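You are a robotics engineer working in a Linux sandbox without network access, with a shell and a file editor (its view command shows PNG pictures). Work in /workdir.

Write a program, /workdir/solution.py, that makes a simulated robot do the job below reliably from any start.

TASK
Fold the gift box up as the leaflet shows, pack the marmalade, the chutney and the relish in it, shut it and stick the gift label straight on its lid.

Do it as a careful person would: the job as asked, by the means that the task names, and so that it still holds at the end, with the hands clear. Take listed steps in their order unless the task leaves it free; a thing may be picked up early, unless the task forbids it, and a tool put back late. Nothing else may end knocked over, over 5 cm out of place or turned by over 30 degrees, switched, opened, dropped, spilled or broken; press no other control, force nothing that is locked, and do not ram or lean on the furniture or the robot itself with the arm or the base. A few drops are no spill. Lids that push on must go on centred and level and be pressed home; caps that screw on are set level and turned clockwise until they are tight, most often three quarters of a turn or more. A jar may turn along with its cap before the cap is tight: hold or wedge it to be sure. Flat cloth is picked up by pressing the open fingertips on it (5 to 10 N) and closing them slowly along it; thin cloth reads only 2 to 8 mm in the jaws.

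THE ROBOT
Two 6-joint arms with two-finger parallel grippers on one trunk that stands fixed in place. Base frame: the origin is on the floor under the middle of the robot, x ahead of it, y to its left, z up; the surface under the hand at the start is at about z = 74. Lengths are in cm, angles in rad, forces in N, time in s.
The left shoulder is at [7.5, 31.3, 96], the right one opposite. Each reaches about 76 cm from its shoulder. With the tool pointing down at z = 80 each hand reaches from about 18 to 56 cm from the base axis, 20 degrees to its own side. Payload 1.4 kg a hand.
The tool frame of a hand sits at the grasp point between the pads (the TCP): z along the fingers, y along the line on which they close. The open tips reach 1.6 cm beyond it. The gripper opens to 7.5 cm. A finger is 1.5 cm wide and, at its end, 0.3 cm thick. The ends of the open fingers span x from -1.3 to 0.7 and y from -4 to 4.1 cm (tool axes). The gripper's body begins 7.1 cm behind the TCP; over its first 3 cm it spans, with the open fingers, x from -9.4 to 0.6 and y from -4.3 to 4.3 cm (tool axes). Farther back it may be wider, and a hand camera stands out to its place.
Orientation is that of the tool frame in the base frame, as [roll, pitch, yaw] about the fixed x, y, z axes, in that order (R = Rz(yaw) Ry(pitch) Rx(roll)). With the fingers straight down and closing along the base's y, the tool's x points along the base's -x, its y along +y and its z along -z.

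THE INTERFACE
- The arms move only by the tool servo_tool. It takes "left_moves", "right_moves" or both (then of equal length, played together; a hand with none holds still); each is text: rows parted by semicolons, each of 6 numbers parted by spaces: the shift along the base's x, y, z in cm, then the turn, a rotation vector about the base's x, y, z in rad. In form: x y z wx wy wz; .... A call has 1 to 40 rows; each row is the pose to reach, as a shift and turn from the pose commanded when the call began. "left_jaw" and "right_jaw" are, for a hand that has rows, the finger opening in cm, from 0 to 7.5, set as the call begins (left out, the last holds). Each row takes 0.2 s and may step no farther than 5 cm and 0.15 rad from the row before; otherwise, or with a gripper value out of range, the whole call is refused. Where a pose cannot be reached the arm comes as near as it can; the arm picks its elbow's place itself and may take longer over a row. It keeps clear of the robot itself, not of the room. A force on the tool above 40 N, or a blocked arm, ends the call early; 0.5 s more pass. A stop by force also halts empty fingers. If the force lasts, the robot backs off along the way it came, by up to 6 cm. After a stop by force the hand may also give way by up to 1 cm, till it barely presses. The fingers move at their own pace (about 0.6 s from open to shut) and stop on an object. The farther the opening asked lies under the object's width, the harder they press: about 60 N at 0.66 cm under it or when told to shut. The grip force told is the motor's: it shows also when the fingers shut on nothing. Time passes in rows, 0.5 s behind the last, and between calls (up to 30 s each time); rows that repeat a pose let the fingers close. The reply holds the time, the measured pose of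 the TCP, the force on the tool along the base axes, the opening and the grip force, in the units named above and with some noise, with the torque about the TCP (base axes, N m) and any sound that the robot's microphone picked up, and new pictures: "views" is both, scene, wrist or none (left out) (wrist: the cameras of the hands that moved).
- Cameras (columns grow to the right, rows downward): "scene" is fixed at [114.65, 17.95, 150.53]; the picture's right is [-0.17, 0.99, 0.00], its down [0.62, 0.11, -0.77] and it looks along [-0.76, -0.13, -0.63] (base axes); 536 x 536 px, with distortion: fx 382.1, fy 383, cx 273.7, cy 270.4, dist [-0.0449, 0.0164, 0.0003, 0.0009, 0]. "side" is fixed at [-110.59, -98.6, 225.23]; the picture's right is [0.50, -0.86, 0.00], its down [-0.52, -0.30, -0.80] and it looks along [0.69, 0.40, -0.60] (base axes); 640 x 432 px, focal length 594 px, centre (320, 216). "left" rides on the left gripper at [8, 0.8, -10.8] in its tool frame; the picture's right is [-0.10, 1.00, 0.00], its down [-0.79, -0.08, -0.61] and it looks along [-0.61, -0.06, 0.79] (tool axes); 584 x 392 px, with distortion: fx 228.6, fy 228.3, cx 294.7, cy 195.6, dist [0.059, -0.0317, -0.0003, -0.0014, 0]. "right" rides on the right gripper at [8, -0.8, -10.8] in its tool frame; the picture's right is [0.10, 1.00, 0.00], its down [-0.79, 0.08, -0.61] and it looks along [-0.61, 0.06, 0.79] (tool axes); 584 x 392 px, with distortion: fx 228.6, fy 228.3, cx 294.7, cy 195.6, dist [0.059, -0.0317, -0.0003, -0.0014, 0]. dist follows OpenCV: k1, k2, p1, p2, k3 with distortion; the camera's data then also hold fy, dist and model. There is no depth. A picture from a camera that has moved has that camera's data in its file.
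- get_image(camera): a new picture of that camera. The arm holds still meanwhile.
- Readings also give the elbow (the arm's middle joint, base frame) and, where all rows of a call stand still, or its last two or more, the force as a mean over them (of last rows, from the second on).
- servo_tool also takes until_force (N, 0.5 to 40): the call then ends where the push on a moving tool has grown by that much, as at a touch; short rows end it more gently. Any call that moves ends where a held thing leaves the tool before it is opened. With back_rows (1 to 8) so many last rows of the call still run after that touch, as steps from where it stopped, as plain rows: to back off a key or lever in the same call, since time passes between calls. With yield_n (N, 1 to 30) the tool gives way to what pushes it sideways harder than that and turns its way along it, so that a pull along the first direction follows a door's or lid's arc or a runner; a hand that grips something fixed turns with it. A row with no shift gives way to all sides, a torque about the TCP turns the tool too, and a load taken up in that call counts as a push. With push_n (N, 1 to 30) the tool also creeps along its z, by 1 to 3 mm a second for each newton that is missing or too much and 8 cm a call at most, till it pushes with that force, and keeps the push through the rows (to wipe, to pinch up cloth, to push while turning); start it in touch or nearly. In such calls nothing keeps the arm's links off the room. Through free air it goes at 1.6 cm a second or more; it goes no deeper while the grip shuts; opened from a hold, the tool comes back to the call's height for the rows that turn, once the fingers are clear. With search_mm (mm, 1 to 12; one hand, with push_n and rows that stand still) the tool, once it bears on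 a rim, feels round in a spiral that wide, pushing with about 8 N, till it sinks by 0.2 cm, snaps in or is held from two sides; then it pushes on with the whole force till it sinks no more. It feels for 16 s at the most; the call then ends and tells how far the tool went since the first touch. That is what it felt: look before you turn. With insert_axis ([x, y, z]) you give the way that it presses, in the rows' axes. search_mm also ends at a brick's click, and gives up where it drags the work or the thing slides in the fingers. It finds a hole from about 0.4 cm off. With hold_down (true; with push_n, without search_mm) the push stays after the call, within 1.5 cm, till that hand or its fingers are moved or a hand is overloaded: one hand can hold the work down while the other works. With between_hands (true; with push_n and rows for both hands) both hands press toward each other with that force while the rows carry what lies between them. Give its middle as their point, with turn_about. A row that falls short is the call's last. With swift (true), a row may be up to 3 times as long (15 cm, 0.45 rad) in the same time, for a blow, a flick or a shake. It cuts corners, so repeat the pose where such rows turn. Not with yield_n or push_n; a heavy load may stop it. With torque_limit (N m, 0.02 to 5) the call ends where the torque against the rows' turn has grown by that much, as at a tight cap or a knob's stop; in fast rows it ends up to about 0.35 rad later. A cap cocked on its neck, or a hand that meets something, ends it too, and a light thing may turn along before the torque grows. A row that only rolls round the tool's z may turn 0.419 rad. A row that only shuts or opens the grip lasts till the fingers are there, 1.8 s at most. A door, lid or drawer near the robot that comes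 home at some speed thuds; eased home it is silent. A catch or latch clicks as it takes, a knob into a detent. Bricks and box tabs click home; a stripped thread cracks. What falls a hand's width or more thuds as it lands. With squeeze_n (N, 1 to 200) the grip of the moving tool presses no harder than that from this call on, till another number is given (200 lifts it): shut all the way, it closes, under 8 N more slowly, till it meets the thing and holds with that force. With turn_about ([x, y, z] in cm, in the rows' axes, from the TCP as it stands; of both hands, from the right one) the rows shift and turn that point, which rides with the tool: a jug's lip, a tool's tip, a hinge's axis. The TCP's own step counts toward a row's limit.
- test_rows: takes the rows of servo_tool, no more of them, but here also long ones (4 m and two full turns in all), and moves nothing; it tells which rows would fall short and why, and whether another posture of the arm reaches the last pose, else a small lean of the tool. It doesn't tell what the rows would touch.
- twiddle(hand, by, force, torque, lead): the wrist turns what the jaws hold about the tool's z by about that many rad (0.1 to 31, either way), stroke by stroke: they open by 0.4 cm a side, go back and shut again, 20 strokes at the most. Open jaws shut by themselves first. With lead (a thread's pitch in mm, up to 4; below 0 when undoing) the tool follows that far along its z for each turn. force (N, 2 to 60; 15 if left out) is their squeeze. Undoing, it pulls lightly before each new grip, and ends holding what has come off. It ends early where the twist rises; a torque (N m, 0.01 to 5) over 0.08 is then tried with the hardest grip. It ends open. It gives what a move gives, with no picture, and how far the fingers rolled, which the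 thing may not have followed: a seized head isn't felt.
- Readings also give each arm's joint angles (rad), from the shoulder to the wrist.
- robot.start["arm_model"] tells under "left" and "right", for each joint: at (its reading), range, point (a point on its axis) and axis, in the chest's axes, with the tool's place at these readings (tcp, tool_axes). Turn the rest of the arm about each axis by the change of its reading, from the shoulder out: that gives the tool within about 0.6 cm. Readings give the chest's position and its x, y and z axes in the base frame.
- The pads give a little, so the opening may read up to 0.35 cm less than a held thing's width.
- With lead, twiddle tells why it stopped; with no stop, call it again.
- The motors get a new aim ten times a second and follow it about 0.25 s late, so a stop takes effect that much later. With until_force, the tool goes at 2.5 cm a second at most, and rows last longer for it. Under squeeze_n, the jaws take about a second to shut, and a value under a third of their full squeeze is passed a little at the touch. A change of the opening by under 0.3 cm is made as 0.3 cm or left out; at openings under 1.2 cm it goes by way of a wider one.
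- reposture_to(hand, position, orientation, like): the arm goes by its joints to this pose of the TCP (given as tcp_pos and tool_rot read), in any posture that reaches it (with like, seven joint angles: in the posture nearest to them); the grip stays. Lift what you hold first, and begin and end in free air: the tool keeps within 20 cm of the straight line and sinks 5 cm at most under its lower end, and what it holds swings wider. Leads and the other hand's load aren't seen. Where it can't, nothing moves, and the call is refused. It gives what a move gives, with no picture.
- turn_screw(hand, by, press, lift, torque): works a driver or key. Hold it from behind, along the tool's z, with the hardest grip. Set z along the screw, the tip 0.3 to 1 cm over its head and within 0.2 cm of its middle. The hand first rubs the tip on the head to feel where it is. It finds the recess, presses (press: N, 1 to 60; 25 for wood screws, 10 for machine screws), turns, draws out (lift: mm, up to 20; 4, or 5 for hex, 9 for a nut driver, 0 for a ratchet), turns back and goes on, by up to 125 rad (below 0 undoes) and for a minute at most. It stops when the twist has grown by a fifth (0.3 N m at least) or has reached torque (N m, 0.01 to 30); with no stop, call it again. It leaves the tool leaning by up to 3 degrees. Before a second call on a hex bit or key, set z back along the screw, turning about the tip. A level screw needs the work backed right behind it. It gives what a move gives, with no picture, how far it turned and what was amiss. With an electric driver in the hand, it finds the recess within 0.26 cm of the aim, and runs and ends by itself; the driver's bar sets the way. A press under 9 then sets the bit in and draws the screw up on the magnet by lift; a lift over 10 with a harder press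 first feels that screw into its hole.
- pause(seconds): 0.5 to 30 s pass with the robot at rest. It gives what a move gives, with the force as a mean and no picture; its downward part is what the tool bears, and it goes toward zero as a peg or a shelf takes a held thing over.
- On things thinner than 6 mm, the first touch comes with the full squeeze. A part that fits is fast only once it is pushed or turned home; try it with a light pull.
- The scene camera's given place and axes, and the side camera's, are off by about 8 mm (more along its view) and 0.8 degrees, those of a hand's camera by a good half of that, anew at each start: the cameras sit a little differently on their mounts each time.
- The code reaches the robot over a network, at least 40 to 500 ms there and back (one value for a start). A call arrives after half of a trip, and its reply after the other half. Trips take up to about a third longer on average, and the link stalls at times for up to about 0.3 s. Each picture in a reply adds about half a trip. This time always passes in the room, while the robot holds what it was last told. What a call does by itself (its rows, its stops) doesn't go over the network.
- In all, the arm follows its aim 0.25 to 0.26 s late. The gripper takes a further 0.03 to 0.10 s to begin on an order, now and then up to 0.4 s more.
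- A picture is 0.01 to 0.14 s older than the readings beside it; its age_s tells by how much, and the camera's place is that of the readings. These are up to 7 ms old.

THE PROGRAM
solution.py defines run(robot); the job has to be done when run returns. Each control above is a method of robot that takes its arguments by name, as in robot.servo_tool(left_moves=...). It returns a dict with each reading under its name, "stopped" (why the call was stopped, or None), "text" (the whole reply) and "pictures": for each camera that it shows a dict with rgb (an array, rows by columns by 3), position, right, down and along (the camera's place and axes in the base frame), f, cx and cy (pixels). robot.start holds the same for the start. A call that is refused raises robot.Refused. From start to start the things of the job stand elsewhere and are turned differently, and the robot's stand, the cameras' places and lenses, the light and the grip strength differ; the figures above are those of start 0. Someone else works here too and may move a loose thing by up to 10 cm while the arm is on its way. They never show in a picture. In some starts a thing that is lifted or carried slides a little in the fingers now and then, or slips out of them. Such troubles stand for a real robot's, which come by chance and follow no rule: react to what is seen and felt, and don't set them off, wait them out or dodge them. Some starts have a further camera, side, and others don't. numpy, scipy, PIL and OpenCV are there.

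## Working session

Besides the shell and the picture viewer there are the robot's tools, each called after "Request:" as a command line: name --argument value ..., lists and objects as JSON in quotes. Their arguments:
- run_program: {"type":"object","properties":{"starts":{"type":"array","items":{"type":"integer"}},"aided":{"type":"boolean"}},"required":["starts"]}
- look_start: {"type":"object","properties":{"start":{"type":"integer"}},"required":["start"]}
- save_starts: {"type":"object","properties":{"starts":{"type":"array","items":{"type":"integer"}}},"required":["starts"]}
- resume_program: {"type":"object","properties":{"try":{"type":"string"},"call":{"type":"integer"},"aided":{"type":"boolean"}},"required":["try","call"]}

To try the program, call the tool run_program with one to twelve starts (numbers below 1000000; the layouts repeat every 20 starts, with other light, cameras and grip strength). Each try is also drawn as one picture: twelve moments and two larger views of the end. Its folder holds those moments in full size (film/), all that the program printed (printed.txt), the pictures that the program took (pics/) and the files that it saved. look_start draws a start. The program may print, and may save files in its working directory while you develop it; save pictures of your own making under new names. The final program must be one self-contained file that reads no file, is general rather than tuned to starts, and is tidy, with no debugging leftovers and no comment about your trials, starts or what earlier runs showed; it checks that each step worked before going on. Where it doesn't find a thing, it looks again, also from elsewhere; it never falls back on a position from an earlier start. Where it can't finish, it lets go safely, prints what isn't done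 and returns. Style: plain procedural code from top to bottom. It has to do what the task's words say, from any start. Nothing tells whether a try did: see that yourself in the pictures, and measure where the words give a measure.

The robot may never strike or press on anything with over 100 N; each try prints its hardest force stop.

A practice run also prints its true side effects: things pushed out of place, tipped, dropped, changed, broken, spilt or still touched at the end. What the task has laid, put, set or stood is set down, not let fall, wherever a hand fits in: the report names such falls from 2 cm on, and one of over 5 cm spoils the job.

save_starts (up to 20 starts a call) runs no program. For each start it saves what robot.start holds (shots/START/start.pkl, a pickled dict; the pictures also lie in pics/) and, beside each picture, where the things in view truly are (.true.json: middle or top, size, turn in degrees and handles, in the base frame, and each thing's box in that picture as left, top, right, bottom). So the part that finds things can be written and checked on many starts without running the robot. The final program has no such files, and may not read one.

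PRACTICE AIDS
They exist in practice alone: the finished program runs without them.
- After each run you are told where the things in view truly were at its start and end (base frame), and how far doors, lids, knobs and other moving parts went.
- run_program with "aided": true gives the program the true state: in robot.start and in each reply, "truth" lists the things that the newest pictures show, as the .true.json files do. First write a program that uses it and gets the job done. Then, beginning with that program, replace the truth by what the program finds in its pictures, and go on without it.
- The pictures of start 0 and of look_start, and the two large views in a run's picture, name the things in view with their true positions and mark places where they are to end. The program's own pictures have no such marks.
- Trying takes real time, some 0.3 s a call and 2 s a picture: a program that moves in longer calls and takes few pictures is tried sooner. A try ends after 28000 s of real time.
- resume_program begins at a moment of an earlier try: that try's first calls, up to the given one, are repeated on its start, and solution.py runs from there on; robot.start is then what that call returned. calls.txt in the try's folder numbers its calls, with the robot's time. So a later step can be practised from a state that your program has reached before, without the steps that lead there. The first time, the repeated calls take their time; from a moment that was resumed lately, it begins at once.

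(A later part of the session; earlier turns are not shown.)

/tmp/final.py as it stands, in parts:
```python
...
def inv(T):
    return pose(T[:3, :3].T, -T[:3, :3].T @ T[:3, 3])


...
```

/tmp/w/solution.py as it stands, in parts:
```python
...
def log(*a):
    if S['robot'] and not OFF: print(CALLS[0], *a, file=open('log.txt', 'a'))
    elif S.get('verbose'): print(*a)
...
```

View /workdir/runs/123_start140/film.png

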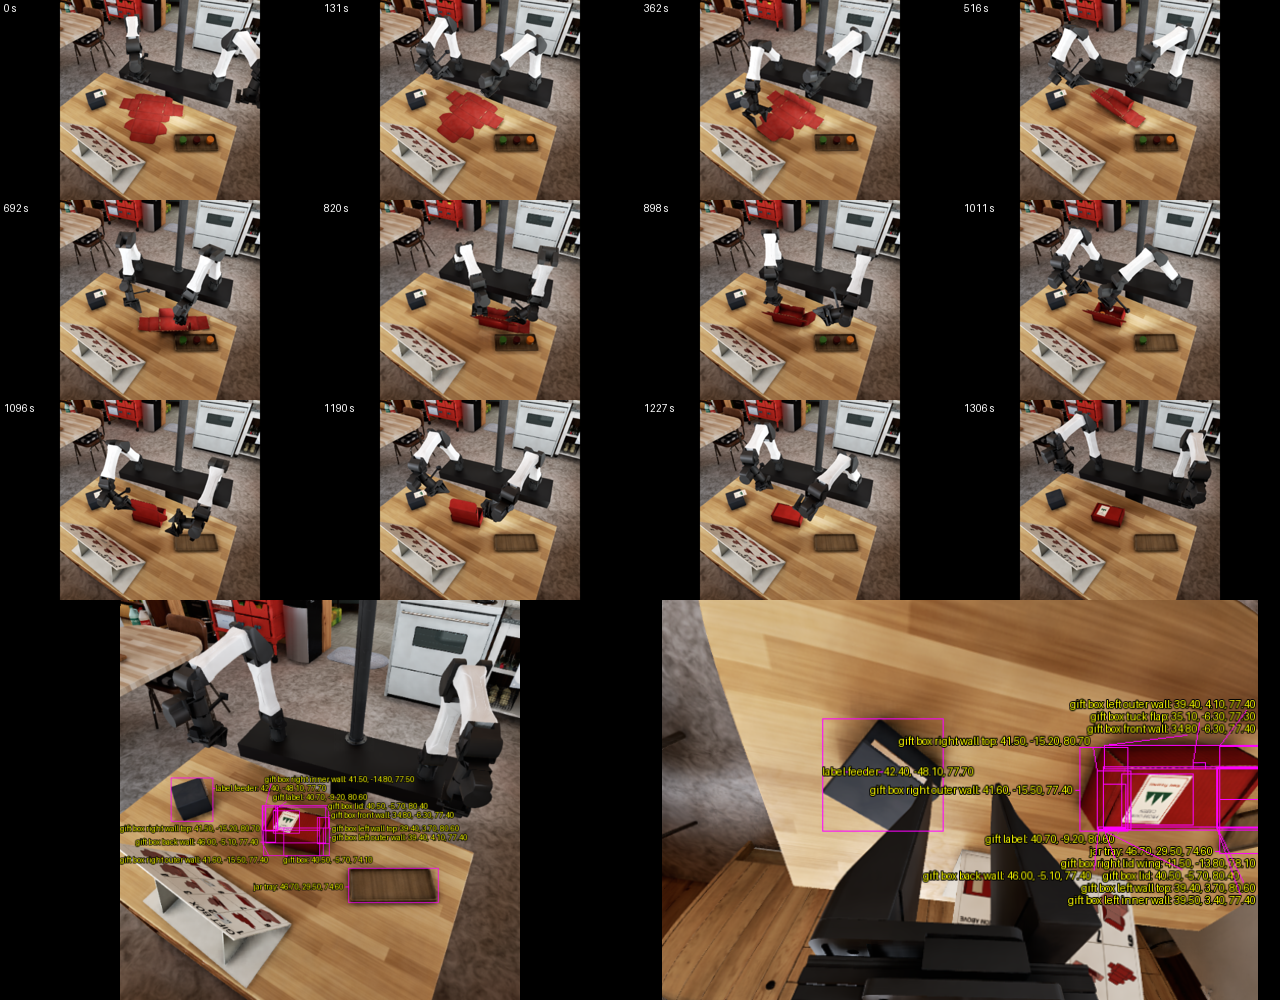

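```bash
cd /workdir; grep -H "TROUBLE" runs/123_start*/log.txt | sed 's/runs.123_start//; s/.log.txt//' | cut -c1-130; cat > dev/t905.py <<'E'
import pickle, glob, re, cv2, numpy as np
tiles = []
for run in sorted(glob.glob('runs/123_start*')):
    m = re.findall(r'(?m)^(\d+) seat relish', open(run + '/log.txt').read())
    if not m: continue
    f = open(run + '/views.pkl', 'rb'); best = None
    while True:
        try: r = pickle.load(f)
        except EOFError: break
        if r['call'] > int(m[-1]): break
        if r['view'][4] == 'left': best = r
    v = best['view']; im = cv2.imdecode(v[0], 1)[..., ::-1].copy(); p = (np.linalg.inv(v[1]) @ best['box'] @ [0, 0, 4, 1])[:3]; uv = (v[2] @ p / p[2])[:2]
    t = cv2.resize(cv2.getRectSubPix(im, (150, 150), (float(uv[0]), float(uv[1]))), (300, 300), interpolation=cv2.INTER_CUBIC); t = (255 * (t / 255) ** 0.6).astype(np.uint8)
    cv2.putText(t, run[-3:], (5, 22), 0, 0.7, (255, 255, 255), 2); tiles.append(t)
tiles += [0 * tiles[0]] * (12 - len(tiles))
cv2.imwrite('dev/packed123.png', np.vstack([np.hstack(tiles[i:i + 4]) for i in (0, 4, 8)]))
E
timeout 60 python3 - < dev/t905.py; cmp solution.py /tmp/final.py && python3 -c "import solution; print('ok', solution.run)"; head -20 solution.py | cut -c1-200
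```

```text
140:241 ## 402s TROUBLE the box has been moved
143:279 ## 464s TROUBLE the box has been moved
143:798 ## 1439s TROUBLE the other hand is caught on the lid
146:250 ## 552s TROUBLE the left hand finds no free way
146:571 ## 1306s TROUBLE a move ended early: stopped in row 1 (right hand): the force on the tool passed its limit at 40 N (the re
147:138 ## 239s TROUBLE a move ended early: stopped in row 2 (left hand): the force on the tool passed its limit at 40 N (the read
147:310 ## 569s TROUBLE the right hand finds no free way
147:317 ## 592s TROUBLE the right hand finds no free way
147:324 ## 613s TROUBLE the right hand finds no free way
147:331 ## 634s TROUBLE the right hand finds no free way
147:352 ## 674s TROUBLE the right hand finds no free way
147:359 ## 695s TROUBLE the right hand finds no free way
147:366 ## 717s TROUBLE the right hand finds no free way
147:373 ## 736s TROUBLE the right hand finds no free way
147:742 ## 1414s TROUBLE a move ended early: stopped in row 1 (right hand): the force on the tool passed its limit at 40 N (the re
147:759 ## 1439s TROUBLE the label is not to be found
149:237 ## 427s TROUBLE the left hand finds no free way
149:244 ## 447s TROUBLE the left hand finds no free way
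149:251 ## 468s TROUBLE the left hand finds no free way
149:258 ## 488s TROUBLE the left hand finds no free way
151:165 ## 358s TROUBLE the box has been moved
151:257 ## 588s TROUBLE the right hand finds no free way
151:264 ## 614s TROUBLE the right hand finds no free way
151:271 ## 639s TROUBLE the right hand finds no free way
151:278 ## 664s TROUBLE the right hand finds no free way
159:333 ## 667s TROUBLE the left hand finds no free way
159:718 ## 1489s TROUBLE the right hand has no room to take the label
ok <function run at 0x7f39b9f5ec00>
"""Folds the gift box, packs the three jars, shuts the lid and sticks the label on it."""
import re
from collections import namedtuple
from contextlib import suppress
from copy import deepcopy
from functools import lru_cache, partial
from itertools import groupby

import cv2
import numpy as np
from scipy.optimize import least_squares
from scipy.spatial.distance import cdist
from scipy.spatial.transform import Rotation

DEG = np.pi / 180
TABLE = 74.0
SIDE = {'left': 1, 'right': -1}
EX, EY, EZ = np.eye(3)
ZERO = np.zeros(3)
S = {}  # what is known of the robot and of the things on the table
```

View /workdir/dev/packed123.png

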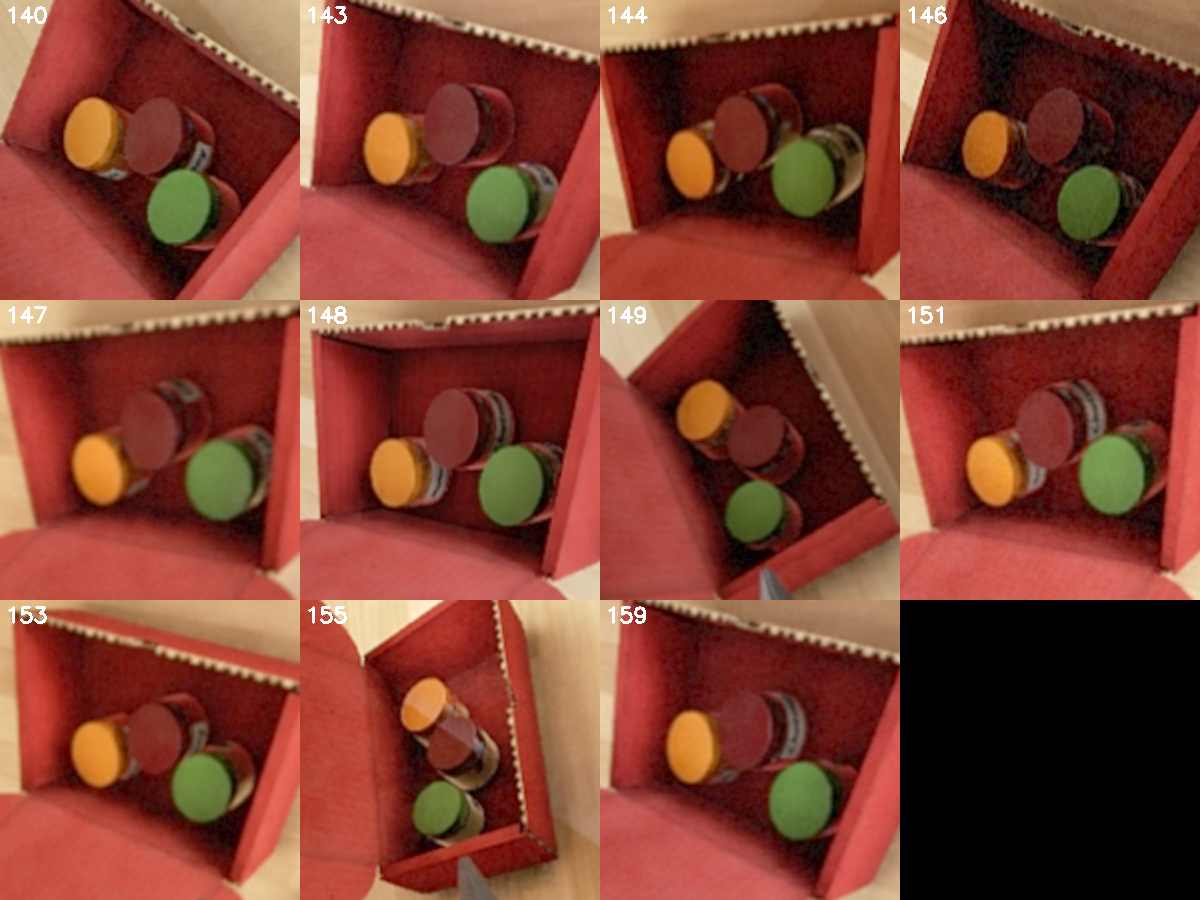

